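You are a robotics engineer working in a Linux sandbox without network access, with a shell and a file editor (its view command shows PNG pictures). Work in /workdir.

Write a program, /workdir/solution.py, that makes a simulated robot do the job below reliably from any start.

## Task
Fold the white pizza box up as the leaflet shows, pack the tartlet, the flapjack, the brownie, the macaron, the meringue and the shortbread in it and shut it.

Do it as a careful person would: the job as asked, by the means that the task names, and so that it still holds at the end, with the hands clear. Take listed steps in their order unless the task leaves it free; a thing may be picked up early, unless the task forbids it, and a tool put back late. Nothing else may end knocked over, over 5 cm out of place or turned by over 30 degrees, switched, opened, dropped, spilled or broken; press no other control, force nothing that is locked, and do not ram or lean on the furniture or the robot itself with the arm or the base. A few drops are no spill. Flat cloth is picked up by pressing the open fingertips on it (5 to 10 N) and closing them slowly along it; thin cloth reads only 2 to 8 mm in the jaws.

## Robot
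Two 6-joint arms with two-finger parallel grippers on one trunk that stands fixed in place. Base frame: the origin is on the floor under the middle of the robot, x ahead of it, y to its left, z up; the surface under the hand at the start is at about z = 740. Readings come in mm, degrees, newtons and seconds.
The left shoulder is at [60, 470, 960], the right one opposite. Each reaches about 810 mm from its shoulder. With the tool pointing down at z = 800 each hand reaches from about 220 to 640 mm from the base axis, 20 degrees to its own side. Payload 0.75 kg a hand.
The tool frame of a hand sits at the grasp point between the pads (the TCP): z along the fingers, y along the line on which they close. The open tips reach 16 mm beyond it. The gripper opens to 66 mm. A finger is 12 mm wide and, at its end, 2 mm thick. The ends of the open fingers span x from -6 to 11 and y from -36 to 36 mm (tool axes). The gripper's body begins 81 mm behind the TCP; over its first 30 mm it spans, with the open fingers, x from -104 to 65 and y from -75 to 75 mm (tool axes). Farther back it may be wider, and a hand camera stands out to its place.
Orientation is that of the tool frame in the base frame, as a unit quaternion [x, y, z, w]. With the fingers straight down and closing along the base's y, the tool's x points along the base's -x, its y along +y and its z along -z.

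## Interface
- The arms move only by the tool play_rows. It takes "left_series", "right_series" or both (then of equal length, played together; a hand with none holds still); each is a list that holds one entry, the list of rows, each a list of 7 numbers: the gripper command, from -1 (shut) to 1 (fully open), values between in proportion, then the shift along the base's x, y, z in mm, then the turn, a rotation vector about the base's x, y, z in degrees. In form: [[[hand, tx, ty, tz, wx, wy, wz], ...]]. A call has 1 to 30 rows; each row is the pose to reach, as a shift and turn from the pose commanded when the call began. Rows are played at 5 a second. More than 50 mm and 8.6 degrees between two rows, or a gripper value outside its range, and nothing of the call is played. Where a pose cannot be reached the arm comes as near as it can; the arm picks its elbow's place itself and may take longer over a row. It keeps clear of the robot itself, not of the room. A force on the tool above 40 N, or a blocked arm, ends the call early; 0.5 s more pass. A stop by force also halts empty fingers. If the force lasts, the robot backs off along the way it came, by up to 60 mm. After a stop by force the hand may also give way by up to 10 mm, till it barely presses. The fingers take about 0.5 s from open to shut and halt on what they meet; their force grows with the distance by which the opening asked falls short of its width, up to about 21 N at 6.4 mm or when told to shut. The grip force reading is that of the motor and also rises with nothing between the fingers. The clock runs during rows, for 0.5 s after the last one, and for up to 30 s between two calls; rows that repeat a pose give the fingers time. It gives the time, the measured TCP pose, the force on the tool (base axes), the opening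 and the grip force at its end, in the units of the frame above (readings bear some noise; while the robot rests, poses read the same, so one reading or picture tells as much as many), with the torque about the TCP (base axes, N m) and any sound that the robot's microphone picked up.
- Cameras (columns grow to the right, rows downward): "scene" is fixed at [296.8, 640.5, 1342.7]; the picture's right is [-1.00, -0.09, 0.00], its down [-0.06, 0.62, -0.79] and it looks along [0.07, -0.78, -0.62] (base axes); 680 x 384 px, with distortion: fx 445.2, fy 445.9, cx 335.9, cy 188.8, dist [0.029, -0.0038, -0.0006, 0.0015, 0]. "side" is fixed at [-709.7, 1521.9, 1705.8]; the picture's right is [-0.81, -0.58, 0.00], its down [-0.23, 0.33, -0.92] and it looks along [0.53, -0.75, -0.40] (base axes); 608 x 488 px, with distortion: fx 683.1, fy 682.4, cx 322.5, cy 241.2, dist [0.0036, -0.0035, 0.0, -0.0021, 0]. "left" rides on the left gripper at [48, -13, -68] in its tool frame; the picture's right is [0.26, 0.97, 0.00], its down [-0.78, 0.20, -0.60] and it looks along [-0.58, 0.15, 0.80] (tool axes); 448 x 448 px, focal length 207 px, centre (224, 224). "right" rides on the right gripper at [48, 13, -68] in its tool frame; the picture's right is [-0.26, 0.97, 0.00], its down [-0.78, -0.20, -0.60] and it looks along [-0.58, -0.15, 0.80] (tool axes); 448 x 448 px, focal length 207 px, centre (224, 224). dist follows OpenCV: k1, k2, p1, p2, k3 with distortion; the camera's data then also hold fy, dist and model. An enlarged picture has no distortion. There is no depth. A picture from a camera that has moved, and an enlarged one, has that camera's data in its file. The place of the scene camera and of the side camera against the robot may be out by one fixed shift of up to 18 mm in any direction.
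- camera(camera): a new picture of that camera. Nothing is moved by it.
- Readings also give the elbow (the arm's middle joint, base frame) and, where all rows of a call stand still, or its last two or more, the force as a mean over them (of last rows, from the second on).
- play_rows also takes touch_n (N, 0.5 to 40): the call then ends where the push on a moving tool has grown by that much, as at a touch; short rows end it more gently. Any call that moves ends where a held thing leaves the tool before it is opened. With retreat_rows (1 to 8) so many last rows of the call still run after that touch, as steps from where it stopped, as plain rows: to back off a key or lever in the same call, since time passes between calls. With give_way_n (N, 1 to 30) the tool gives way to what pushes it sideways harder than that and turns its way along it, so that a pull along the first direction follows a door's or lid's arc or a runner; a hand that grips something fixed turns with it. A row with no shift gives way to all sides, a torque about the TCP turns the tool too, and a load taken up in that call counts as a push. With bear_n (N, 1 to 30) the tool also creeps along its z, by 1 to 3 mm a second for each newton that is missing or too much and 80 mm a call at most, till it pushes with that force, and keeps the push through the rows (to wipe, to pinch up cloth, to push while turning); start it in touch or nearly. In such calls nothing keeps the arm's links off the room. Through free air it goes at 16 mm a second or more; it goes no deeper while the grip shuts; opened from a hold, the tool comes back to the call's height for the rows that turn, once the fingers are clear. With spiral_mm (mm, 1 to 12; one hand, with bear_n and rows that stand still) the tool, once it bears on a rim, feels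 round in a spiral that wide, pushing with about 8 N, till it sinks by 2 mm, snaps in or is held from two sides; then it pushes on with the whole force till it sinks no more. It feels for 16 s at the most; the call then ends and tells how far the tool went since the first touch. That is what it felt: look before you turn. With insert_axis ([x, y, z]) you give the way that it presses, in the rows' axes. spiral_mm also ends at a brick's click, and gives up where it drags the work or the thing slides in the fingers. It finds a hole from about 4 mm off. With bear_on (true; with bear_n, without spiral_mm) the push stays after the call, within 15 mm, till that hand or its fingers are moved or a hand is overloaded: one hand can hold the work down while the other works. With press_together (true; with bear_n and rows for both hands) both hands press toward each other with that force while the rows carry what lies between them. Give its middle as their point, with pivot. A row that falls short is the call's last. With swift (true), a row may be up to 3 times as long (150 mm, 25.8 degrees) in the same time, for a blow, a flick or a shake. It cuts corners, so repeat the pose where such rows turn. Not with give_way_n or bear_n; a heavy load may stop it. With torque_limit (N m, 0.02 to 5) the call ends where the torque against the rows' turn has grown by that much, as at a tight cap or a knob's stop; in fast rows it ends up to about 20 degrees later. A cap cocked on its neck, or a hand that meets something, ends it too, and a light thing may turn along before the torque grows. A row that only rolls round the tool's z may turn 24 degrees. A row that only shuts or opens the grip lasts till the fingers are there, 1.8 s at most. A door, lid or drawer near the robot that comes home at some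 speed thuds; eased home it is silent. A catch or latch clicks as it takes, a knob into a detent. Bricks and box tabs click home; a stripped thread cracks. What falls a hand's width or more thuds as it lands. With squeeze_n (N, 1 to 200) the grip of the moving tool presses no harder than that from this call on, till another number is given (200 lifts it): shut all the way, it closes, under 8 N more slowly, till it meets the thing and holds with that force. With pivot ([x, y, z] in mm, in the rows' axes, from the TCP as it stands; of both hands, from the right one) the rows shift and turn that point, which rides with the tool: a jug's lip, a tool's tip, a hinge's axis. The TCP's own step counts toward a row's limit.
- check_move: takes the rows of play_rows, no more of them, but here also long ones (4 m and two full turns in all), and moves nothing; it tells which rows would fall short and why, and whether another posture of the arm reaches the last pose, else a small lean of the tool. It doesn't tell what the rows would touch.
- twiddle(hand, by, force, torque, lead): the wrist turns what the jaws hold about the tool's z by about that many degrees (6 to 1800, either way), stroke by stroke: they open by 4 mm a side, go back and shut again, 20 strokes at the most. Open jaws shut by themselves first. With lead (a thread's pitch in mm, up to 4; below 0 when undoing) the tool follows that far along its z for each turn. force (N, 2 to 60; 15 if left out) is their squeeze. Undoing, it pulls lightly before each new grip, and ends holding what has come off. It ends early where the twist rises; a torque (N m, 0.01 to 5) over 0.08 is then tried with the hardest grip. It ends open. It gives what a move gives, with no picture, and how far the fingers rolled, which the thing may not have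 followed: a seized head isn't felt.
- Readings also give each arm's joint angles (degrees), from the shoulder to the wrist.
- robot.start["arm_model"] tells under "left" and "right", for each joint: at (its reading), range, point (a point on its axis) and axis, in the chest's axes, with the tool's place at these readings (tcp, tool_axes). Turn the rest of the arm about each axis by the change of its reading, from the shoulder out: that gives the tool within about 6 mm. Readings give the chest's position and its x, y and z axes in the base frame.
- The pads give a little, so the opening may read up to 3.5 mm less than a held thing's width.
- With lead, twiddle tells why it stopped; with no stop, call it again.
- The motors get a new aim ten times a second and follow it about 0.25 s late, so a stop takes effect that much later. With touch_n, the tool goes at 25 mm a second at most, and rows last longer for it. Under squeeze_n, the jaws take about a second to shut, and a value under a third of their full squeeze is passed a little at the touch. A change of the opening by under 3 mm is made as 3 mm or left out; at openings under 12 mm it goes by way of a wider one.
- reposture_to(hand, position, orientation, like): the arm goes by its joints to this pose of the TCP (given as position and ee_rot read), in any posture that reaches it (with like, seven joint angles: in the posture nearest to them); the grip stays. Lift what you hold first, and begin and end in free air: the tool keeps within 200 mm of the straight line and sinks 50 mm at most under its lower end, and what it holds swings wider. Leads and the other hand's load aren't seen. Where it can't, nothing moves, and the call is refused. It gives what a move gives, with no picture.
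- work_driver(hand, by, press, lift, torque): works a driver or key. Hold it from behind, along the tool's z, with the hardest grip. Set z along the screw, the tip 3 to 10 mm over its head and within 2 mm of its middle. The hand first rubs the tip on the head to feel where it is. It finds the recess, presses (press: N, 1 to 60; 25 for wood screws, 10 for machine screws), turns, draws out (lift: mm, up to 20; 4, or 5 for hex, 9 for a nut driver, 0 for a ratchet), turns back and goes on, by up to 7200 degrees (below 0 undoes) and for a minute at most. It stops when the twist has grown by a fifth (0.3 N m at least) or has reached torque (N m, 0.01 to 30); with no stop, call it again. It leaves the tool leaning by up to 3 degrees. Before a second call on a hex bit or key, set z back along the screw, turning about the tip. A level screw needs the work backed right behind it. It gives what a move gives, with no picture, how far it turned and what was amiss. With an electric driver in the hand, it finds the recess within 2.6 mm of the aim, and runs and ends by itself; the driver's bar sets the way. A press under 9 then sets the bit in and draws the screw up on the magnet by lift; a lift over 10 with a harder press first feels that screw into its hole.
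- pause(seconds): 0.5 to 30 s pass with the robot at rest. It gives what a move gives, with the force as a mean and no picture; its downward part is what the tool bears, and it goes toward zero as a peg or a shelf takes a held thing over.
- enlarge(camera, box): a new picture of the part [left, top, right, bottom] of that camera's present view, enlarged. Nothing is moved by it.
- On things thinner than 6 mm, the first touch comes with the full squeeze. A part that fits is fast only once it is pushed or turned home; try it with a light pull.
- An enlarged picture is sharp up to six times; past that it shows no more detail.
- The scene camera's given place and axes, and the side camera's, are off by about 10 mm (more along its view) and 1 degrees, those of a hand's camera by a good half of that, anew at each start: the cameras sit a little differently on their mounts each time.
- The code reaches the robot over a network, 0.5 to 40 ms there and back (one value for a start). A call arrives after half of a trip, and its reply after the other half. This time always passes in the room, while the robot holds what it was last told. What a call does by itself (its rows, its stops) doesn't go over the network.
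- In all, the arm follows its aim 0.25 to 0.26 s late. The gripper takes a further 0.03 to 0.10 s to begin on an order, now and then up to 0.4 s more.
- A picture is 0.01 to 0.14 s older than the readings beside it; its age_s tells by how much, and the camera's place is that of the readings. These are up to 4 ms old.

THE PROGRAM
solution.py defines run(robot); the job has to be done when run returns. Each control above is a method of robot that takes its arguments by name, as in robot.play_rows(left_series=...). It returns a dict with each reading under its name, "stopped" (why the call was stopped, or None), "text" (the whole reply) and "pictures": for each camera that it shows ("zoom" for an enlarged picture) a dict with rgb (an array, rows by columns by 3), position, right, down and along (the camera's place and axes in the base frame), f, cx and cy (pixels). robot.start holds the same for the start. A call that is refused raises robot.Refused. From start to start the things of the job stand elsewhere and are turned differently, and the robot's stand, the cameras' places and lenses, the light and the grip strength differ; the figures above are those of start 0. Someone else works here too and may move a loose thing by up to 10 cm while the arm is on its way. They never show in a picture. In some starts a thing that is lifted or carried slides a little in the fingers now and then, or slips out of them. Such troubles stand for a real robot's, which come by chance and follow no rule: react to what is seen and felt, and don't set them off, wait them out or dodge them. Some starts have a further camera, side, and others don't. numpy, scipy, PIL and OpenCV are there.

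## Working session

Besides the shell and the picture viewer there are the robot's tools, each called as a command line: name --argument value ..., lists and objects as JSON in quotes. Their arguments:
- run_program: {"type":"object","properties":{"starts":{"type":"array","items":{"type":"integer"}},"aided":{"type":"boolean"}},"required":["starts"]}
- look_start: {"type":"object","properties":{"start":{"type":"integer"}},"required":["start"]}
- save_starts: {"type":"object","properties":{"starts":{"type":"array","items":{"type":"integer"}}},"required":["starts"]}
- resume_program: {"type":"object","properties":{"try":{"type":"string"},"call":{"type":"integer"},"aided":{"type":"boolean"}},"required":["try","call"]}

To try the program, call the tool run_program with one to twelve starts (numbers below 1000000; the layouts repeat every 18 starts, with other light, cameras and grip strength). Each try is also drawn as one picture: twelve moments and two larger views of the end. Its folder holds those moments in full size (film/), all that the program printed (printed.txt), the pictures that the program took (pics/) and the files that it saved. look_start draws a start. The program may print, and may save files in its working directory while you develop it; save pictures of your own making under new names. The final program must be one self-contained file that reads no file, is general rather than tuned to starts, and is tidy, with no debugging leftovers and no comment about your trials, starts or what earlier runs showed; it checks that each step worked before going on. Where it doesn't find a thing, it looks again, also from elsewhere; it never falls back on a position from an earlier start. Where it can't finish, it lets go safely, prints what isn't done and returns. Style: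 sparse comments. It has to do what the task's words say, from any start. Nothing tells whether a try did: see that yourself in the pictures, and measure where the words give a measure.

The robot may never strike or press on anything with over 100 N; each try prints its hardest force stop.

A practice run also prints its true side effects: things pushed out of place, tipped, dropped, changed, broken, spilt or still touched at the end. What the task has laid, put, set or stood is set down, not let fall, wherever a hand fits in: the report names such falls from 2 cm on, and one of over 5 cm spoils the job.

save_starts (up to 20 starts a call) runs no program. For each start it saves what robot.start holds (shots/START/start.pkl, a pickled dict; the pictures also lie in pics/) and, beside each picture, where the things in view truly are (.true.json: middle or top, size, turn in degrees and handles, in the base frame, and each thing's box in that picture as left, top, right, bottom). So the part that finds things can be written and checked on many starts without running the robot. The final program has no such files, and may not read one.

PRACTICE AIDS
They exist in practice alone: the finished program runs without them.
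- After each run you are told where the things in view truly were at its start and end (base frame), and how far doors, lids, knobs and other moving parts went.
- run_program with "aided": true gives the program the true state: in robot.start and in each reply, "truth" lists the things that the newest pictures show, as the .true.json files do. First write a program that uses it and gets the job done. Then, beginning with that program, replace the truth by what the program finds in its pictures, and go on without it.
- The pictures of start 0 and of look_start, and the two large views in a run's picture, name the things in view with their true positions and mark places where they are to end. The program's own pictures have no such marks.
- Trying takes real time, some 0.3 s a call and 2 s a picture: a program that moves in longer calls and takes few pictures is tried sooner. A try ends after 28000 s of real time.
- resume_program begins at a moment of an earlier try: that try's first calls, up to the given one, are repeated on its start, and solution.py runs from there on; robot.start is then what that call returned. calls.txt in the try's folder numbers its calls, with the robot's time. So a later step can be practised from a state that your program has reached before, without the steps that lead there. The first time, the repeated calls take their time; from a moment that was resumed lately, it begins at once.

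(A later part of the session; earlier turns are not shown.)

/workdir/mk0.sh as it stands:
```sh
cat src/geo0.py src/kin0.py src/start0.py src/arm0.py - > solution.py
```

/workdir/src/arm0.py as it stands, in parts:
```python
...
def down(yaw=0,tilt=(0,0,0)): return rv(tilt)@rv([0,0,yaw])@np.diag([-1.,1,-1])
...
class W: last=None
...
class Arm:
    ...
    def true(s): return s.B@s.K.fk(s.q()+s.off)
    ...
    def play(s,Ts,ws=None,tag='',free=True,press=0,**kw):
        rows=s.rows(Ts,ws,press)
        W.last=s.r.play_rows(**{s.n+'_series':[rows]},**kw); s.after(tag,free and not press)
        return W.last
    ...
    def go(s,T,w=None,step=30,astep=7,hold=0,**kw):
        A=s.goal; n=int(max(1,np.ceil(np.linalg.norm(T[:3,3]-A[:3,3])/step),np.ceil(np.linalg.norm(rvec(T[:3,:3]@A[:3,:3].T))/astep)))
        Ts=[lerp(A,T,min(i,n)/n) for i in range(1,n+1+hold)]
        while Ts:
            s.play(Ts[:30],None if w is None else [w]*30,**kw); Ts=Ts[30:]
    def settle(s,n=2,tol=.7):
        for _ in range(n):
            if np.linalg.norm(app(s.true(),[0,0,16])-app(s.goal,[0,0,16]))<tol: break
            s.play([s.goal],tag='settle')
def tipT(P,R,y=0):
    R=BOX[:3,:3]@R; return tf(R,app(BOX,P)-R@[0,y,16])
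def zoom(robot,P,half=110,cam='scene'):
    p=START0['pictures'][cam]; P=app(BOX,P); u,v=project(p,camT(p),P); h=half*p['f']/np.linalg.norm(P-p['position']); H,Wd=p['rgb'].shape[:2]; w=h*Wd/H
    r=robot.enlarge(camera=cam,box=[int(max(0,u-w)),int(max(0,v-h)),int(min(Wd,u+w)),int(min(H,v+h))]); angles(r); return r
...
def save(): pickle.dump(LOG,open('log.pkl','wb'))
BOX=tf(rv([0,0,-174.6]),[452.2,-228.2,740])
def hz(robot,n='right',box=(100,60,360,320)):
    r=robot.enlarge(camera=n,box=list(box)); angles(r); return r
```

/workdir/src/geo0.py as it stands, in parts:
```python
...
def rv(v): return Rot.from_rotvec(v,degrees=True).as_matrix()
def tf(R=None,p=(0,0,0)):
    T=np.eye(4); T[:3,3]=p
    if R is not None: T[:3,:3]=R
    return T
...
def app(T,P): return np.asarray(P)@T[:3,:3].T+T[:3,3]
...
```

run_program --starts '[0]' --aided true

```text
start 0: the program ran to its end; ended at 26 s after 21 calls; force stops 0; side effects: tb box is still touched; picture: runs/011_start0/film.png
truly, at the start (base frame, mm): white pizza box middle [452.0, -228.0, 741.0], turned -175.0 degrees; tartlet middle [434.0, 248.0, 753.0], turned -114.0 degrees; white pizza box inside top [452.0, -230.0, 743.0], turned -175.0 degrees; flapjack middle [395.0, 176.0, 753.0], turned -30.0 degrees; brownie middle [510.0, 208.0, 754.0], turned -123.0 degrees; macaron middle [471.0, 135.0, 754.0], turned -111.0 degrees; meringue middle [586.0, 167.0, 754.0], turned -25.0 degrees; shortbread middle [547.0, 95.0, 752.0], turned -32.0 degrees; white pizza box right front ear middle [315.0, -108.0, 741.0], turned to -0.0 degrees (shut 90.0, open 0.0); white pizza box right side middle [327.0, -240.0, 741.0], turned to 0.0 degrees (shut 90.0, open 0.0); white pizza box front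 wall middle [440.0, -98.0, 741.0], turned to -0.0 degrees (shut 90.0, open 0.0); small baking tray middle [490.0, 171.0, 744.0], turned -118.0 degrees; white pizza box wall top middle [437.0, -70.0, 741.0], turned to 0.0 degrees (shut 90.0, open 0.0); white pizza box inner wall middle [435.0, -44.0, 741.0], turned to 0.0 degrees (shut 90.0, open 0.0); white pizza box right back ear middle [339.0, -369.0, 741.0], turned to 0.0 degrees (shut 90.0, open 0.0); white pizza box left front ear middle [564.0, -84.0, 741.0], turned to -0.0 degrees (shut 90.0, open 0.0)
truly, at the end (base frame, mm): white pizza box middle [457.0, -226.0, 741.0], turned -176.0 degrees; tartlet middle [434.0, 248.0, 753.0], turned -114.0 degrees; white pizza box inside top [457.0, -228.0, 743.0], turned -176.0 degrees; flapjack middle [395.0, 176.0, 753.0], turned -30.0 degrees; brownie middle [510.0, 208.0, 754.0], turned -123.0 degrees; macaron middle [471.0, 135.0, 754.0], turned -111.0 degrees; meringue middle [586.0, 167.0, 754.0], turned -25.0 degrees; shortbread middle [547.0, 95.0, 752.0], turned -32.0 degrees; white pizza box right side middle [332.0, -235.0, 742.0], turned to 0.2 degrees (shut 90.0, open 0.0); white pizza box right back ear middle [340.0, -365.0, 742.0], turned to 0.2 degrees (shut 90.0, open 0.0); white pizza box right front ear middle [323.0, -102.0, 742.0], turned to 0.1 degrees (shut 90.0, open 0.0); white pizza box back wall middle [466.0, -357.0, 742.0], turned to 0.1 degrees (shut 90.0, open 0.0); white pizza box front wall middle [449.0, -96.0, 742.0], turned to 0.1 degrees (shut 90.0, open 0.0); white pizza box wall top middle [447.0, -69.0, 742.0], turned to 0.0 degrees (shut 90.0, open 0.0); white pizza box inner wall middle [445.0, -42.0, 742.0], turned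 to -0.0 degrees (shut 90.0, open 0.0); white pizza box left side middle [583.0, -218.0, 742.0], turned to 0.0 degrees (shut 90.0, open 0.0)
truly, parts that move: white pizza box right front ear turns from 90 (shut) to 0 (open) degrees: -0 at the start, -0 to 0.1 on the way, 0.1 at the end; white pizza box right side turns from 90 (shut) to 0 (open) degrees: 0 at the start, 0 to 9.5 on the way, 0.2 at the end; white pizza box front wall turns from 90 (shut) to 0 (open) degrees: -0 at the start, -0 to 0.1 on the way, 0.1 at the end; white pizza box wall top turns from 90 (shut) to 0 (open) degrees: 0 at the start, 0 to 0 on the way, 0 at the end; white pizza box inner wall turns from 90 (shut) to 0 (open) degrees: 0 at the start, 0 to 0 on the way, -0 at the end; white pizza box right back ear turns from 90 (shut) to 0 (open) degrees: 0 at the start, 0 to 0.2 on the way, 0.2 at the end; white pizza box left front ear turns from 90 (shut) to 0 (open) degrees: -0 at the start, -0 to -0 on the way, -0 at the end; white pizza box back wall turns from 90 (shut) to 0 (open) degrees: -0 at the start, -0 to 0.1 on the way, 0.1 at the end
4 l  [ 315.6 -431.7  288.9] e [ 2.5 -2.1 -5.1] [ 1.2  0.3 -0.1] F [ 0.8 -2.8  1.1] w 65.9 0.0 
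8 r  [127.9   2.2  20.6] e [ 5.5  2.2 -8.3] [-0.9  1.  -0.2] F [0.4 1.  1.2] w 63.0 0.0 
8 r settle [125.1   1.5  23.5] e [ 2.6  1.5 -5.4] [-0.6  0.9  0.1] F [-0.4  0.1 -0.9] w 63.0 0.0 
10 r  [123.7   1.2   3.1] e [ 1.2  1.2 -2.8] [-0.4  0.3  0.2] F [0.  0.7 0.4] w 63.0 0.0 
10 r settle [124.    1.4   3.9] e [ 1.6  1.4 -2. ] [-0.2  0.3 -0.5] F [ 1.6  1.7 -2.7] w 63.0 0.0 
11 r settle [123.    0.7   5.8] e [ 0.6  0.7 -0.1] [-0.   0.1  0.6] F [-0.5  0.4 -1. ] w 63.0 0.0 
12 r press [123.5   1.9   1.9] e [1.5 1.9 0.2] [-0.4  0.2  0.1] F [-1.9 -1.4 20.9] w 62.7 0.2 
14 r close [120.1   1.9   1.8] e [ 0.6  1.9 -0. ] [-0.4  0.2  0. ] F [-0.8 -1.3 19.7] w 55.4 12.4 
    {} [([452.0, -228.0, 741.0], -175.0, 0)]
15 r turn [119.5   1.3   5.7] e [0.9 1.3 0. ] [-0.1 -0.  -0. ] F [-5.5 -3.4 22.9] w 55.0 11.4 
    {'right side': 9.5} [([452.0, -228.0, 741.0], -175.0, 0)]
17 r turn [112.    1.9   6.8] e [-5.8  1.9 -3.2] [ 0.2 -1.1 -0.2] F [ 3.2  0.5 15. ] w 30.1 0.2 
    {} [([447.0, -229.0, 741.0], -175.0, 0)]
19 r turn [117.    4.6   3.9] e [  2.    4.6 -12.7] [-1.   0.  -0.2] F [-1.2  0.4  4.2] w 0.0 0.1 
    {} [([429.0, -229.0, 741.0], -172.0, 0)]
21 r open [116.7  -2.2  19.4] e [-2.9 -2.2  0.1] [ 0.3 -1.3 -0.1] F [ 4.5  2.7 11.2] w 65.0 0.1 
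    {} [([457.0, -226.0, 741.0], -176.0, 0)]
    {} [([457.0, -226.0, 741.0], -176.0, 0)]
```

```bash
cd /workdir; ls runs/011_start0/pics; cat runs/011_start0/calls.txt; cat mont.py; python3 mont.py 11 '*zoom.png' 2 1400
```

```text
000_left.json
000_left.png
000_right.json
000_right.png
000_scene.json
000_scene.png
000_side.json
000_side.png
013_zoom.json
013_zoom.png
015_zoom.json
015_zoom.png
017_zoom.json
017_zoom.png
020_zoom.json
020_zoom.png
022_zoom.json
022_zoom.png
025_zoom.json
025_zoom.png
1 1.3 s reposture_to
2 2.0 s reposture_to
3 4.4 s play_rows
4 7.7 s play_rows
5 8.5 s play_rows
6 9.6 s play_rows
7 10.4 s play_rows
8 11.1 s play_rows
9 12.1 s play_rows
10 13.8 s play_rows
11 13.8 s enlarge
12 15.4 s play_rows
13 15.4 s enlarge
14 17.2 s play_rows
15 17.2 s enlarge
16 19.4 s play_rows
17 19.4 s enlarge
18 20.9 s play_rows
19 20.9 s enlarge
20 26.4 s pause
21 26.5 s enlarge
import sys,glob
from PIL import Image, ImageDraw
def mont(fs,out,cols=3,w=None):
    ims=[Image.open(f).convert('RGB') for f in fs]
    if w: ims=[i.resize((w,int(i.height*w/i.width)),Image.LANCZOS) for i in ims]
    W=max(i.width for i in ims);H=max(i.height for i in ims)
    cols=min(cols,len(ims))
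    M=Image.new('RGB',(W*cols,H*((len(ims)+cols-1)//cols)))
    for k,(i,f) in enumerate(zip(ims,fs)):
        ImageDraw.Draw(i).text((3,3),f.split('/')[-1][:-4],fill=(0,255,0)); M.paste(i,((k%cols)*W,(k//cols)*H))
    M.save(out)
if __name__=='__main__':
    run=sorted(glob.glob('runs/*'))[-1] if sys.argv[1]=='-' else glob.glob(f'runs/{int(sys.argv[1]):03d}*')[0]
    fs=[]
    for pat in sys.argv[2].split(','): fs+=[f for f in sorted(glob.glob(f'{run}/pics/{pat}.png')) if '/000_' not in f]
    print(run,len(fs))
    mont(sorted(fs),'v/m.png',int(sys.argv[3]) if len(sys.argv)>3 else 3,int(sys.argv[4]) if len(sys.argv)>4 else None)
runs/011_start0 0Traceback (most recent call last):
  File "/workdir/mont.py", line 17, in <module>
    mont(sorted(fs),'v/m.png',int(sys.argv[3]) if len(sys.argv)>3 else 3,int(sys.argv[4]) if len(sys.argv)>4 else None)
    ~~~~^^^^^^^^^^^^^^^^^^^^^^^^^^^^^^^^^^^^^^^^^^^^^^^^^^^^^^^^^^^^^^^^^^^^^^^^^^^^^^^^^^^^^^^^^^^^^^^^^^^^^^^^^^^^^^^
  File "/workdir/mont.py", line 6, in mont
    W=max(i.width for i in ims);H=max(i.height for i in ims)
ValueError: max() iterable argument is empty
```

View /workdir/v/m.png

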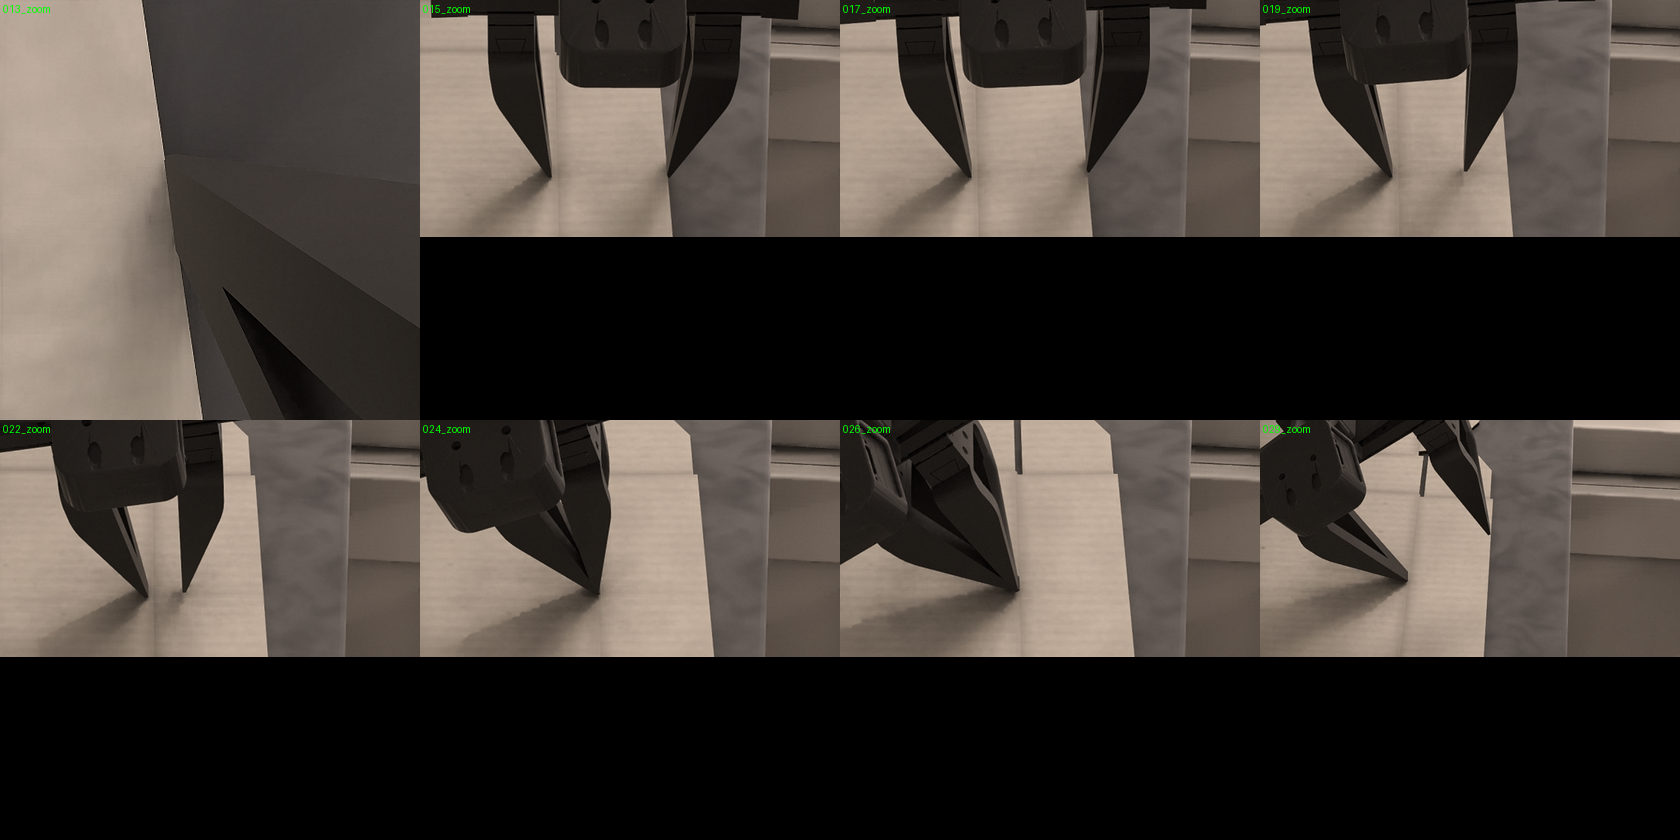

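```bash
cd /workdir; python3 mont.py 11 '013*,015*' 2 700; grep -h "on the way" -r runs/010_start0 2>/dev/null | head -2
```

```text
runs/011_start0 2
```

View /workdir/v/m.png

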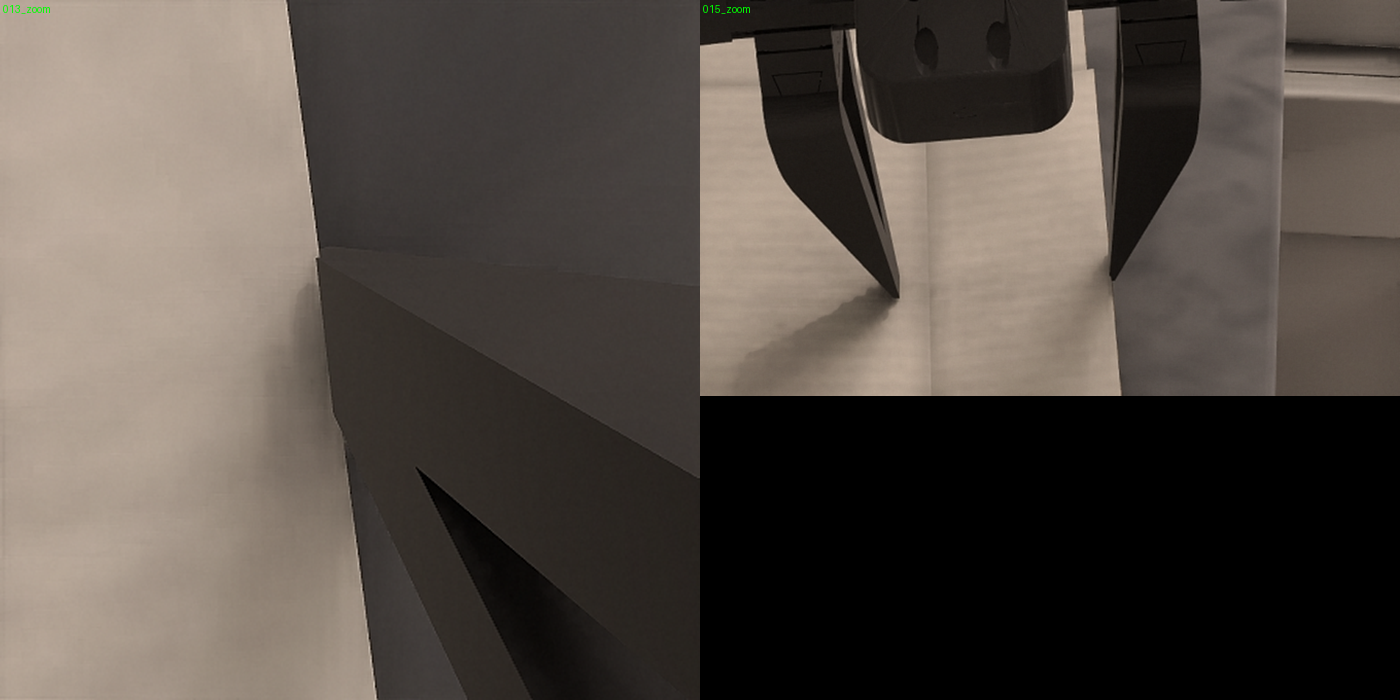

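```bash
cd /workdir; sh mk0.sh <<'E'
def run(robot):
    R=Arm(robot,'right'); L=Arm(robot,'left')
    L.go(tf(down(-60),[100,170,1050]))
    def P(psi,w,z=2.8,x=91): return tipT([x,0,z],down(-90,[0,-psi,0]),-w/2)
    R.go(P(-3,63,30),w=63); R.settle(1)
    R.go(P(-3,63,7),step=8); R.settle(2)
    R.go(P(-3,62,2.8),press=22,hold=1,tag='press')
    R.play([P(-3,w,2.8) for w in (60,58,57,57,57,57)],[0]*6,press=22,tag='close',squeeze_n=13); hz(robot,box=(240,150,320,230))
    w=W.last['right_width']; a0=-3
    for top in (0,3,5,7,9,11,13,16,20,25):
        R.play([P(a,w) for a in np.linspace(a0,top,3)[1:]],press=22,tag='turn'); hz(robot,box=(240,150,320,230)); a0=top
        if W.last['right_width']<45: break
    save()
E
```

```text
(no output)
```

run_program --starts '[0]' --aided true

```text
start 0: the program ran to its end; ended at 23 s after 27 calls; force stops 0; side effects: tb box is still touched; picture: runs/012_start0/film.png
truly, at the start (base frame, mm): white pizza box middle [452.0, -228.0, 741.0], turned -175.0 degrees; tartlet middle [434.0, 248.0, 753.0], turned -114.0 degrees; white pizza box inside top [452.0, -230.0, 743.0], turned -175.0 degrees; flapjack middle [395.0, 176.0, 753.0], turned -30.0 degrees; brownie middle [510.0, 208.0, 754.0], turned -123.0 degrees; macaron middle [471.0, 135.0, 754.0], turned -111.0 degrees; meringue middle [586.0, 167.0, 754.0], turned -25.0 degrees; shortbread middle [547.0, 95.0, 752.0], turned -32.0 degrees; white pizza box right front ear middle [315.0, -108.0, 741.0], turned to -0.0 degrees (shut 90.0, open 0.0); white pizza box right side middle [327.0, -240.0, 741.0], turned to 0.0 degrees (shut 90.0, open 0.0); white pizza box front wall middle [440.0, -98.0, 741.0], turned to -0.0 degrees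 (shut 90.0, open 0.0); small baking tray middle [490.0, 171.0, 744.0], turned -118.0 degrees; white pizza box wall top middle [437.0, -70.0, 741.0], turned to 0.0 degrees (shut 90.0, open 0.0); white pizza box inner wall middle [435.0, -44.0, 741.0], turned to 0.0 degrees (shut 90.0, open 0.0); white pizza box right back ear middle [339.0, -369.0, 741.0], turned to 0.0 degrees (shut 90.0, open 0.0); white pizza box left front ear middle [564.0, -84.0, 741.0], turned to -0.0 degrees (shut 90.0, open 0.0)
truly, at the end (base frame, mm): white pizza box middle [442.0, -230.0, 741.0], turned -175.0 degrees; tartlet middle [434.0, 248.0, 753.0], turned -114.0 degrees; white pizza box inside top [442.0, -232.0, 743.0], turned -175.0 degrees; flapjack middle [395.0, 176.0, 753.0], turned -30.0 degrees; brownie middle [510.0, 208.0, 754.0], turned -123.0 degrees; macaron middle [471.0, 135.0, 754.0], turned -111.0 degrees; meringue middle [586.0, 167.0, 754.0], turned -25.0 degrees; shortbread middle [547.0, 95.0, 752.0], turned -32.0 degrees; white pizza box right side middle [317.0, -242.0, 743.0], turned to 2.9 degrees (shut 90.0, open 0.0); white pizza box right back ear middle [329.0, -371.0, 743.0], turned to 0.1 degrees (shut 90.0, open 0.0); white pizza box right front ear middle [304.0, -110.0, 743.0], turned to 0.0 degrees (shut 90.0, open 0.0); white pizza box back wall middle [454.0, -360.0, 741.0], turned to 0.1 degrees (shut 90.0, open 0.0); white pizza box front wall middle [429.0, -100.0, 742.0], turned to 0.1 degrees (shut 90.0, open 0.0); white pizza box wall top middle [427.0, -72.0, 742.0], turned to -0.0 degrees (shut 90.0, open 0.0); white pizza box inner wall middle [424.0, -46.0, 742.0], turned to -0.0 degrees (shut 90.0, open 0.0); white pizza box left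 side middle [567.0, -218.0, 742.0], turned to -0.0 degrees (shut 90.0, open 0.0)
truly, parts that move: white pizza box right front ear turns from 90 (shut) to 0 (open) degrees: -0 at the start, -0 to -0 on the way, 0 at the end; white pizza box right side turns from 90 (shut) to 0 (open) degrees: 0 at the start, 0 to 18.1 on the way, 2.9 at the end; white pizza box front wall turns from 90 (shut) to 0 (open) degrees: -0 at the start, -0 to 0.1 on the way, 0.1 at the end; white pizza box wall top turns from 90 (shut) to 0 (open) degrees: 0 at the start, 0 to 0 on the way, -0 at the end; white pizza box inner wall turns from 90 (shut) to 0 (open) degrees: 0 at the start, 0 to 0 on the way, -0 at the end; white pizza box right back ear turns from 90 (shut) to 0 (open) degrees: 0 at the start, 0 to 0.1 on the way, 0.1 at the end; white pizza box left front ear turns from 90 (shut) to 0 (open) degrees: -0 at the start, -0 to -0 on the way, -0 at the end; white pizza box back wall turns from 90 (shut) to 0 (open) degrees: -0 at the start, -0 to 0.1 on the way, 0.1 at the end
4 l  [ 315.8 -431.8  289. ] e [ 2.7 -2.3 -5. ] [ 1.2  0.3 -0.1] F [ 1.  -2.8  1. ] w 65.9 0.1 
8 r  [128.2   2.9  18.9] e [ 5.8  2.9 -9.4] [-1.   1.3 -0.1] F [-0.2  0.9  0.5] w 63.0 0.2 
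9 r settle [124.    1.2  23.1] e [ 1.5  1.2 -5.3] [-0.5  0.5  0.3] F [-0.1  0.1 -0.7] w 63.0 0.0 
10 r  [123.8   2.    2.9] e [ 1.3  2.  -2.5] [-0.3  0.3 -0.1] F [-0.3  0.3  1. ] w 63.0 0.1 
10 r settle [123.6   0.2   4. ] e [ 1.1  0.2 -1.4] [-0.1  0.2  0. ] F [ 0.2 -0.7 -1.9] w 63.0 0.0 
11 r settle [122.5  -0.8   5.7] e [ 0.  -0.8  0.3] [-0.   0.1  0.3] F [-0.7 -0.7 -0.8] w 63.0 0.1 
12 r press [123.4   1.3   1.4] e [1.5 1.3 0.2] [-0.2  0.2  0.4] F [-1.9 -0.6 22.3] w 63.0 0.2 
14 r close [120.7   1.    1.4] e [1.3 1.  0.1] [-0.3  0.1  0.3] F [-3.  -2.4 20.3] w 55.4 12.8 
    {} [([451.0, -228.0, 741.0], -175.0, 0)]
15 r turn [120.6   0.9   2.8] e [1.9 0.9 0. ] [-0.2 -0.2  0.4] F [-5.5 -3.8 23.9] w 55.0 12.0 
    {'right side': 3.2} [([451.0, -228.0, 741.0], -175.0, 0)]
16 r turn [120.5   0.7   4.5] e [1.8 0.7 0.3] [-0.2  0.2  0.4] F [-7.6 -3.6 25. ] w 55.0 11.8 
    {'right side': 7.2} [([451.0, -228.0, 741.0], -175.0, 0)]
17 r turn [120.5   0.7   5.2] e [ 1.9  0.7 -0. ] [-0.5 -0.2  0.5] F [-7.  -4.  24.4] w 55.0 11.7 
    {'right side': 9.1} [([451.0, -228.0, 741.0], -175.0, 0)]
18 r turn [120.2   0.7   5.9] e [ 1.7  0.7 -0.2] [-0.2  0.   0.4] F [-6.8 -3.5 23.6] w 55.0 11.5 
    {'right side': 11.6} [([451.0, -228.0, 741.0], -175.0, 0)]
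19 r turn [120.1   0.6   7.4] e [1.7 0.6 0.2] [-0.2  0.   0.4] F [-7.8 -3.9 25.3] w 54.7 11.1 
    {'right side': 13.8} [([451.0, -228.0, 741.0], -175.0, 0)]
20 r turn [119.6   0.9   7.9] e [ 1.4  0.9 -0.2] [-0.3 -0.3  0.5] F [-6.2 -3.8 24.3] w 54.7 11.4 
    {'right side': 15.8} [([451.0, -228.0, 741.0], -175.0, 0)]
21 r turn [119.3   0.7   9.1] e [1.3 0.7 0.1] [-0.5 -0.1  0.5] F [-7.7 -2.4 24.8] w 54.4 12.1 
    {'right side': 18.1} [([451.0, -228.0, 741.0], -175.0, 0)]
23 r turn [114.    1.2   7. ] e [-3.7  1.2 -3.5] [-0.1 -0.5  0.3] F [1.6 1.6 9.1] w 27.8 2.0 
    {'right side': 2.9} [([442.0, -230.0, 741.0], -175.0, 0)]
```

```bash
cd /workdir; python3 mont.py 12 '*zoom' 5 360
```

```text
runs/012_start0 9
```

View /workdir/v/m.png

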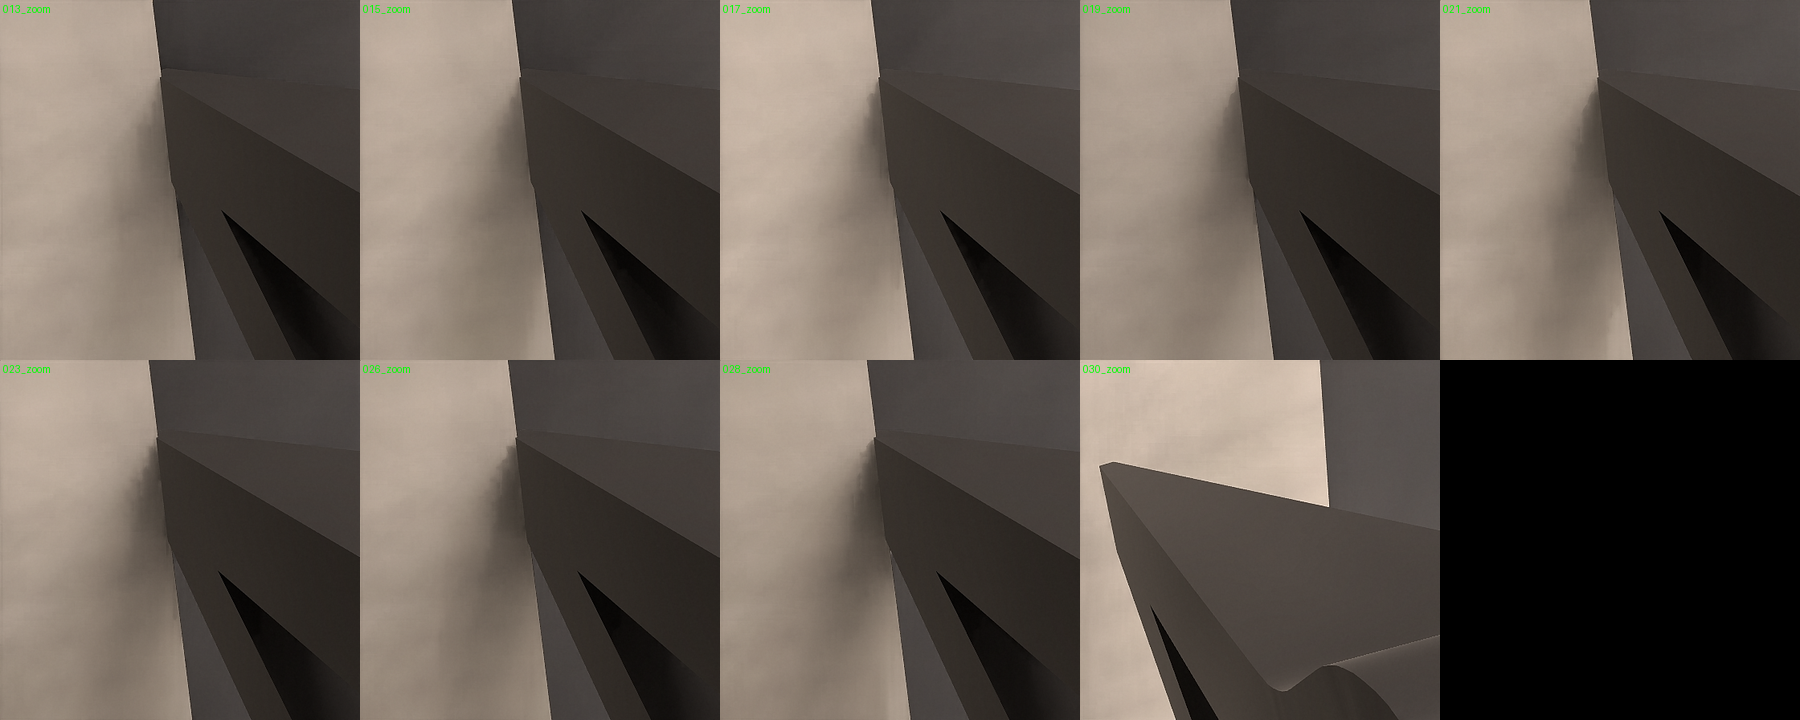

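```bash
cd /workdir; cat >> src/arm0.py <<'E'
def rebox(r):
    for t in r.get('truth') or []:
        if t['name']=='white pizza box':
            d=np.array(t['centre'][:2])-BOX[:2,3]
            if abs(d).max()>1.2: BOX[:2,3]+=d
            a=np.degrees(np.arctan2(BOX[1,0],BOX[0,0])); da=(t['yaw']-a+180)%360-180
            if abs(da)>1: BOX[:3,:3]=rv([0,0,t['yaw']])
def inbox(A): return np.linalg.inv(BOX)@A.true()
E
sh mk0.sh <<'E'
def run(robot):
    R=Arm(robot,'right'); L=Arm(robot,'left')
    L.go(tf(down(-60),[100,170,1050]))
    def P(psi,w,z=2.8,x=90): return tipT([x,0,z],down(-90,[0,-psi,0]),-w/2)
    def tips():
        T=inbox(R); w=W.last['right_width']; print('    tips',app(T,[0,-w/2,16]).round(2).tolist(),app(T,[0,w/2,16]).round(2).tolist(),W.last['right_torque'])
        return app(T,[0,-w/2,16])[2],app(T,[0,w/2,16])[2]
    R.go(P(-3,64,30),w=64); R.settle(1)
    R.go(P(-7,64,12),step=8); R.settle(1)
    R.go(P(-7,64,7.8),press=15,hold=1,tag='press'); zo=tips()[1]
    R.go(P(1,64,2.8),press=15,hold=1,astep=3,tag='press'); zi=tips()[0]
    v=np.degrees((zo-zi)/64); print('vertex',v,zo,zi)
    for k in range(3):
        R.go(P(v,64,9),w=64,step=8); R.settle(2)
        R.go(P(v+.2,64,zi),press=24,hold=1,tag='press'); tips()
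        R.play([P(v+.2,w,zi) for w in (62,60,58,57,57,57)],[60,56,52,51,51,51],press=24,tag='close',squeeze_n=14); tips(); hz(robot,box=(240,150,320,230))
        w=W.last['right_width']; a0=v
        for top in (10,16,22,30,38,46):
            th=np.radians((top+3)*1.17); d=np.hypot(101.5+48.1*np.cos(th)-(149.6-w),48.1*np.sin(th)-1.4)
            R.play([P(a,d,zi) for a in np.linspace(a0,top,4)[1:]],[d-5.5]*3,press=24,tag='turn'); r=zoom(robot,[120,0,30],50); a0=top
            if W.last['right_finger_force']<5: break
        else:
            R.play([P(top,w) for w in np.linspace(w,66,4)],np.linspace(w,66,4),press=15,tag='open'); zoom(robot,[120,0,30],70)
            robot.pause(seconds=5); zoom(robot,[120,0,30],70); break
        R.go(P(top,64,20),w=64); rebox(zoom(robot,[120,0,30],50)); R.go(P(v,64,20))
    save()
E
```

```text
(no output)
```

run_program --starts '[0]' --aided true

```text
start 0: the program crashed; ended at 30 s after 35 calls; force stops 1, the hardest at 42 N; side effects: none; picture: runs/013_start0/film.png
truly, at the start (base frame, mm): white pizza box middle [452.0, -228.0, 741.0], turned -175.0 degrees; tartlet middle [434.0, 248.0, 753.0], turned -114.0 degrees; white pizza box inside top [452.0, -230.0, 743.0], turned -175.0 degrees; flapjack middle [395.0, 176.0, 753.0], turned -30.0 degrees; brownie middle [510.0, 208.0, 754.0], turned -123.0 degrees; macaron middle [471.0, 135.0, 754.0], turned -111.0 degrees; meringue middle [586.0, 167.0, 754.0], turned -25.0 degrees; shortbread middle [547.0, 95.0, 752.0], turned -32.0 degrees; white pizza box right front ear middle [315.0, -108.0, 741.0], turned to -0.0 degrees (shut 90.0, open 0.0); white pizza box right side middle [327.0, -240.0, 741.0], turned to 0.0 degrees (shut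 90.0, open 0.0); white pizza box front wall middle [440.0, -98.0, 741.0], turned to -0.0 degrees (shut 90.0, open 0.0); small baking tray middle [490.0, 171.0, 744.0], turned -118.0 degrees; white pizza box wall top middle [437.0, -70.0, 741.0], turned to 0.0 degrees (shut 90.0, open 0.0); white pizza box inner wall middle [435.0, -44.0, 741.0], turned to 0.0 degrees (shut 90.0, open 0.0); white pizza box right back ear middle [339.0, -369.0, 741.0], turned to 0.0 degrees (shut 90.0, open 0.0); white pizza box left front ear middle [564.0, -84.0, 741.0], turned to -0.0 degrees (shut 90.0, open 0.0)
truly, at the end (base frame, mm): white pizza box middle [451.0, -228.0, 741.0], turned -175.0 degrees; tartlet middle [434.0, 248.0, 753.0], turned -114.0 degrees; white pizza box inside top [451.0, -230.0, 743.0], turned -175.0 degrees; flapjack middle [395.0, 176.0, 753.0], turned -30.0 degrees; brownie middle [510.0, 208.0, 754.0], turned -123.0 degrees; macaron middle [471.0, 135.0, 754.0], turned -111.0 degrees; meringue middle [586.0, 167.0, 754.0], turned -25.0 degrees; shortbread middle [547.0, 95.0, 752.0], turned -32.0 degrees; white pizza box right side middle [326.0, -240.0, 743.0], turned to 2.7 degrees (shut 90.0, open 0.0); white pizza box right back ear middle [338.0, -369.0, 743.0], turned to 0.1 degrees (shut 90.0, open 0.0); white pizza box right front ear middle [314.0, -108.0, 743.0], turned to 0.0 degrees (shut 90.0, open 0.0); white pizza box back wall middle [463.0, -358.0, 742.0], turned to 0.1 degrees (shut 90.0, open 0.0); white pizza box front wall middle [439.0, -98.0, 742.0], turned to 0.0 degrees (shut 90.0, open 0.0); white pizza box wall top middle [436.0, -71.0, 742.0], turned to -0.0 degrees (shut 90.0, open 0.0); white pizza box inner wall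 middle [434.0, -44.0, 742.0], turned to -0.0 degrees (shut 90.0, open 0.0); white pizza box left side middle [576.0, -217.0, 741.0], turned to 0.0 degrees (shut 90.0, open 0.0)
truly, parts that move: white pizza box right front ear turns from 90 (shut) to 0 (open) degrees: -0 at the start, -0 to -0 on the way, 0 at the end; white pizza box right side turns from 90 (shut) to 0 (open) degrees: 0 at the start, 0 to 15.2 on the way, 2.7 at the end; white pizza box front wall turns from 90 (shut) to 0 (open) degrees: -0 at the start, -0 to -0 on the way, 0 at the end; white pizza box wall top turns from 90 (shut) to 0 (open) degrees: 0 at the start, 0 to 0 on the way, -0 at the end; white pizza box inner wall turns from 90 (shut) to 0 (open) degrees: 0 at the start, 0 to 0 on the way, -0 at the end; white pizza box right back ear turns from 90 (shut) to 0 (open) degrees: 0 at the start, 0 to 0.1 on the way, 0.1 at the end; white pizza box left front ear turns from 90 (shut) to 0 (open) degrees: -0 at the start, -0 to -0 on the way, -0 at the end; white pizza box back wall turns from 90 (shut) to 0 (open) degrees: -0 at the start, -0 to 0.1 on the way, 0.1 at the end
452.0, -228.0, 741.0], -175.0, 0)]
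22 r  [121.2  -1.3  19.8] e [-0.7 -1.3  1.3] [-0.   0.2  0.3] F [ 2.   1.6 -1.9] w 63.7 0.1 
23 r  [122.1   1.1   7.4] e [ 0.1  1.1 -0.1] [-0.3 -0.2  0.2] F [ 0.6 -0.1  1.3] w 63.7 0.1 
24 r settle [120.8  -0.8   8.5] e [-1.2 -0.8  1. ] [-0.  -0.1 -0.1] F [ 0.2 -1.2  0.1] w 63.7 0.2 
24 r settle [120.9  -1.2   8.1] e [-1.1 -1.2  0.6] [ 0.1 -0.2  0.1] F [0.4 0.  0.5] w 63.7 0.1 
25 r press [123.7   1.2   1.4] e [ 1.7  1.2 -0.1] [-0.2  0.1  0.1] F [-2.5 -3.3 24.4] w 63.4 0.0 
    tips [91.99, 1.14, 2.74] [155.34, 1.26, 0.09] [-0.11, -0.84, -0.07]
27 r close [120.6   1.    1.4] e [ 2.1  1.  -0.2] [-0.   0.1  0.1] F [-2.5 -2.3 24.8] w 56.0 10.4 
    tips [92.64, 0.97, 2.6] [148.59, 1.06, 0.25] [-0.19, -0.63, -0.13]
    {'right side': 0.7} [([451.0, -228.0, 741.0], -175.0, 0)]
28 r turn [119.9   0.6   7.8] e [2.6 0.6 0.1] [-0.4  0.   0.2] F [-6.2 -3.  26.5] w 55.4 9.6 
    {'right side': 15.2} [([451.0, -228.0, 741.0], -175.0, 0)]
30 r turn [116.5   0.7   9.7] e [ 0.1  0.7 -0.8] [-0.2 -0.1  0.4] F [-2.7 -1.5 23.7] w 49.0 0.1 
    {'right side': 2.7} [([451.0, -228.0, 741.0], -175.0, 0)]
30 r  [121.8   0.5  12.3] e [  1.    0.5 -16.5] [-0.6  1.1  0.5] F [-0.4  0.7 -0.6] w 56.6 0.1 stopped in row 1 (right hand): the force on the tool passed its limit at 42 N (the readings are from after the stop); the commanded pose is now the measured one
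    {'right side': 2.7} [([451.0, -228.0, 741.0], -175.0, 0)]
Traceback (most recent call last):
  File "solution.py", line 203, in run
    R.go(P(top,64,20),w=64); rebox(zoom(robot,[120,0,30],50)); R.go(P(v,64,20))
                                                               ~~~~^^^^^^^^^^^^
  File "solution.py", line 154, in go
    s.play(Ts[:30],None if w is None else [w]*30,**kw); Ts=Ts[30:]
    ~~~~~~^^^^^^^^^^^^^^^^^^^^^^^^^^^^^^^^^^^^^^^^^^^^
  File "solution.py", line 143, in play
    W.last=s.r.play_rows(**{s.n+'_series':[rows]},**kw); s.after(tag,free and not press)
           ~~~~~~~~~~~~~^^^^^^^^^^^^^^^^^^^^^^^^^^^^^^^
Refused: row 1 steps farther than a row can; nothing moved
```

```bash
cd /workdir; head -32 runs/013_start0/printed.txt; python3 mont.py 13 '*zoom' 4 450
```

```text
4 l  [ 315.8 -431.8  289. ] e [ 2.7 -2.3 -5. ] [ 1.2  0.3 -0.1] F [ 1.  -2.8  1. ] w 65.9 0.1 
8 r  [127.8   3.1  19.2] e [ 5.9  3.1 -9.1] [-1.1  1.4 -0.2] F [-0.3  0.8  0.4] w 65.9 0.2 
8 r settle [123.2   1.1  23. ] e [ 1.2  1.1 -5.3] [-0.5  0.4  0.4] F [-0.3  0.2 -0.7] w 65.9 0.0 
10 r  [122.9   0.3   6. ] e [ 1.2  0.3 -2.1] [-0.3  0.5 -0.3] F [0.4 0.3 1.1] w 65.9 0.1 
10 r settle [124.    0.7   5.4] e [ 2.3  0.7 -2.7] [-0.   0.3  0.4] F [ 2.1  1.2 -1.8] w 65.9 0.0 
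11 r press [123.4   1.1   3.9] e [ 1.6  1.1 -0. ] [-0.2  0.   0.1] F [-1.8 -0.9 15. ] w 65.9 0.0 
    tips [90.65, 1.03, 7.89] [156.06, 1.22, -0.09] [-0.04, 0.49, 0.12]
13 r press [123.2   1.3   3.3] e [ 1.2  1.3 -0. ] [-0.2 -0.3  0.1] F [-1.8 -1.9 14.7] w 65.6 0.2 
    tips [90.41, 1.2, 2.9] [156.01, 1.32, 3.75] [-0.05, -0.54, -0.05]
vertex -2.683191077728315 -0.09482855214536556 2.9023246489102625
13 r  [121.7   1.4   7. ] e [-0.3  1.4 -0.5] [-0.1  0.4  0.1] F [ 2.8  1.1 -0.9] w 65.9 0.1 
14 r settle [122.    0.7   7.2] e [ 0.1  0.7 -0.3] [ 0.1 -0.4  0.1] F [ 2.   0.7 -1.6] w 65.9 0.0 
15 r settle [122.9  -1.3   7.9] e [ 1.  -1.3  0.4] [ 0.1 -0.1 -0.1] F [-2.9 -1.9  1. ] w 65.9 0.1 
16 r press [124.6   1.    1.4] e [ 2.6  1.  -0.1] [-0.5  0.4 -0. ] F [-5.  -2.3 24.1] w 64.6 0.1 
    tips [92.27, 0.96, 2.61] [156.83, 0.98, 0.28] [-0.11, -0.71, -0.11]
18 r close [120.3   0.9   1.6] e [ 1.8  0.9 -0. ] [-0.4  0.1  0.1] F [-2.1 -1.2 21.6] w 55.4 8.2 
    tips [92.58, 0.82, 2.79] [147.93, 0.91, 0.47] [-0.14, -0.58, -0.1]
    {} [([452.0, -228.0, 741.0], -175.0, 0)]
19 r turn [119.5   0.5   7.4] e [ 2.5  0.5 -0.2] [-0.3 -0.3  0.2] F [-7.6 -2.4 24.2] w 54.7 11.0 
    {'right side': 14.5} [([452.0, -228.0, 741.0], -175.0, 0)]
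20 r turn [115.9   0.6   9.5] e [-0.3  0.6 -0.9] [-0.2 -0.4  0.5] F [-3.  -1.2 22.3] w 47.7 0.1 
    {} [([452.0, -228.0, 741.0], -175.0, 0)]
21 r  [123.   -0.7  28.5] e [ 2.3 -0.7 -0.4] [-0.2  0.  -0.2] F [ 1.8  1.2 -2.4] w 63.7 0.1 
    {} [([452.0, -228.0, 741.0], -175.0, 0)]
22 r  [121.2  -1.3  19.8] e [-0.7 -1.3  1.3] [-0.   0.2  0.3] F [ 2.   1.6 -1.9] w 63.7 0.1 
23 r  [122.1   1.1   7.4] e [ 0.1  1.1 -0.1] [-0.3 -0.2  0.2] F [ 0.6 -0.1  1.3] w 63.7 0.1 
24 r settle [120.8  -0.8   8.5] e [-1.2 -0.8  1. ] [-0.  -0.1 -0.1] F [ 0.2 -1.2  0.1] w 63.7 0.2 
24 r settle [120.9  -1.2   8.1] e [-1.1 -1.2  0.6] [ 0.1 -0.2  0.1] F [0.4 0.  0.5] w 63.7 0.1 
25 r press [123.7   1.2   1.4] e [ 1.7  1.2 -0.1] [-0.2  0.1  0.1] F [-2.5 -3.3 24.4] w 63.4 0.0 
    tips [91.99, 1.14, 2.74] [155.34, 1.26, 0.09] [-0.11, -0.84, -0.07]
27 r close [120.6   1.    1.4] e [ 2.1  1.  -0.2] [-0.   0.1  0.1] F [-2.5 -2.3 24.8] w 56.0 10.4 
    tips [92.64, 0.97, 2.6] [148.59, 1.06, 0.25] [-0.19, -0.63, -0.13]
runs/013_start0 8
```

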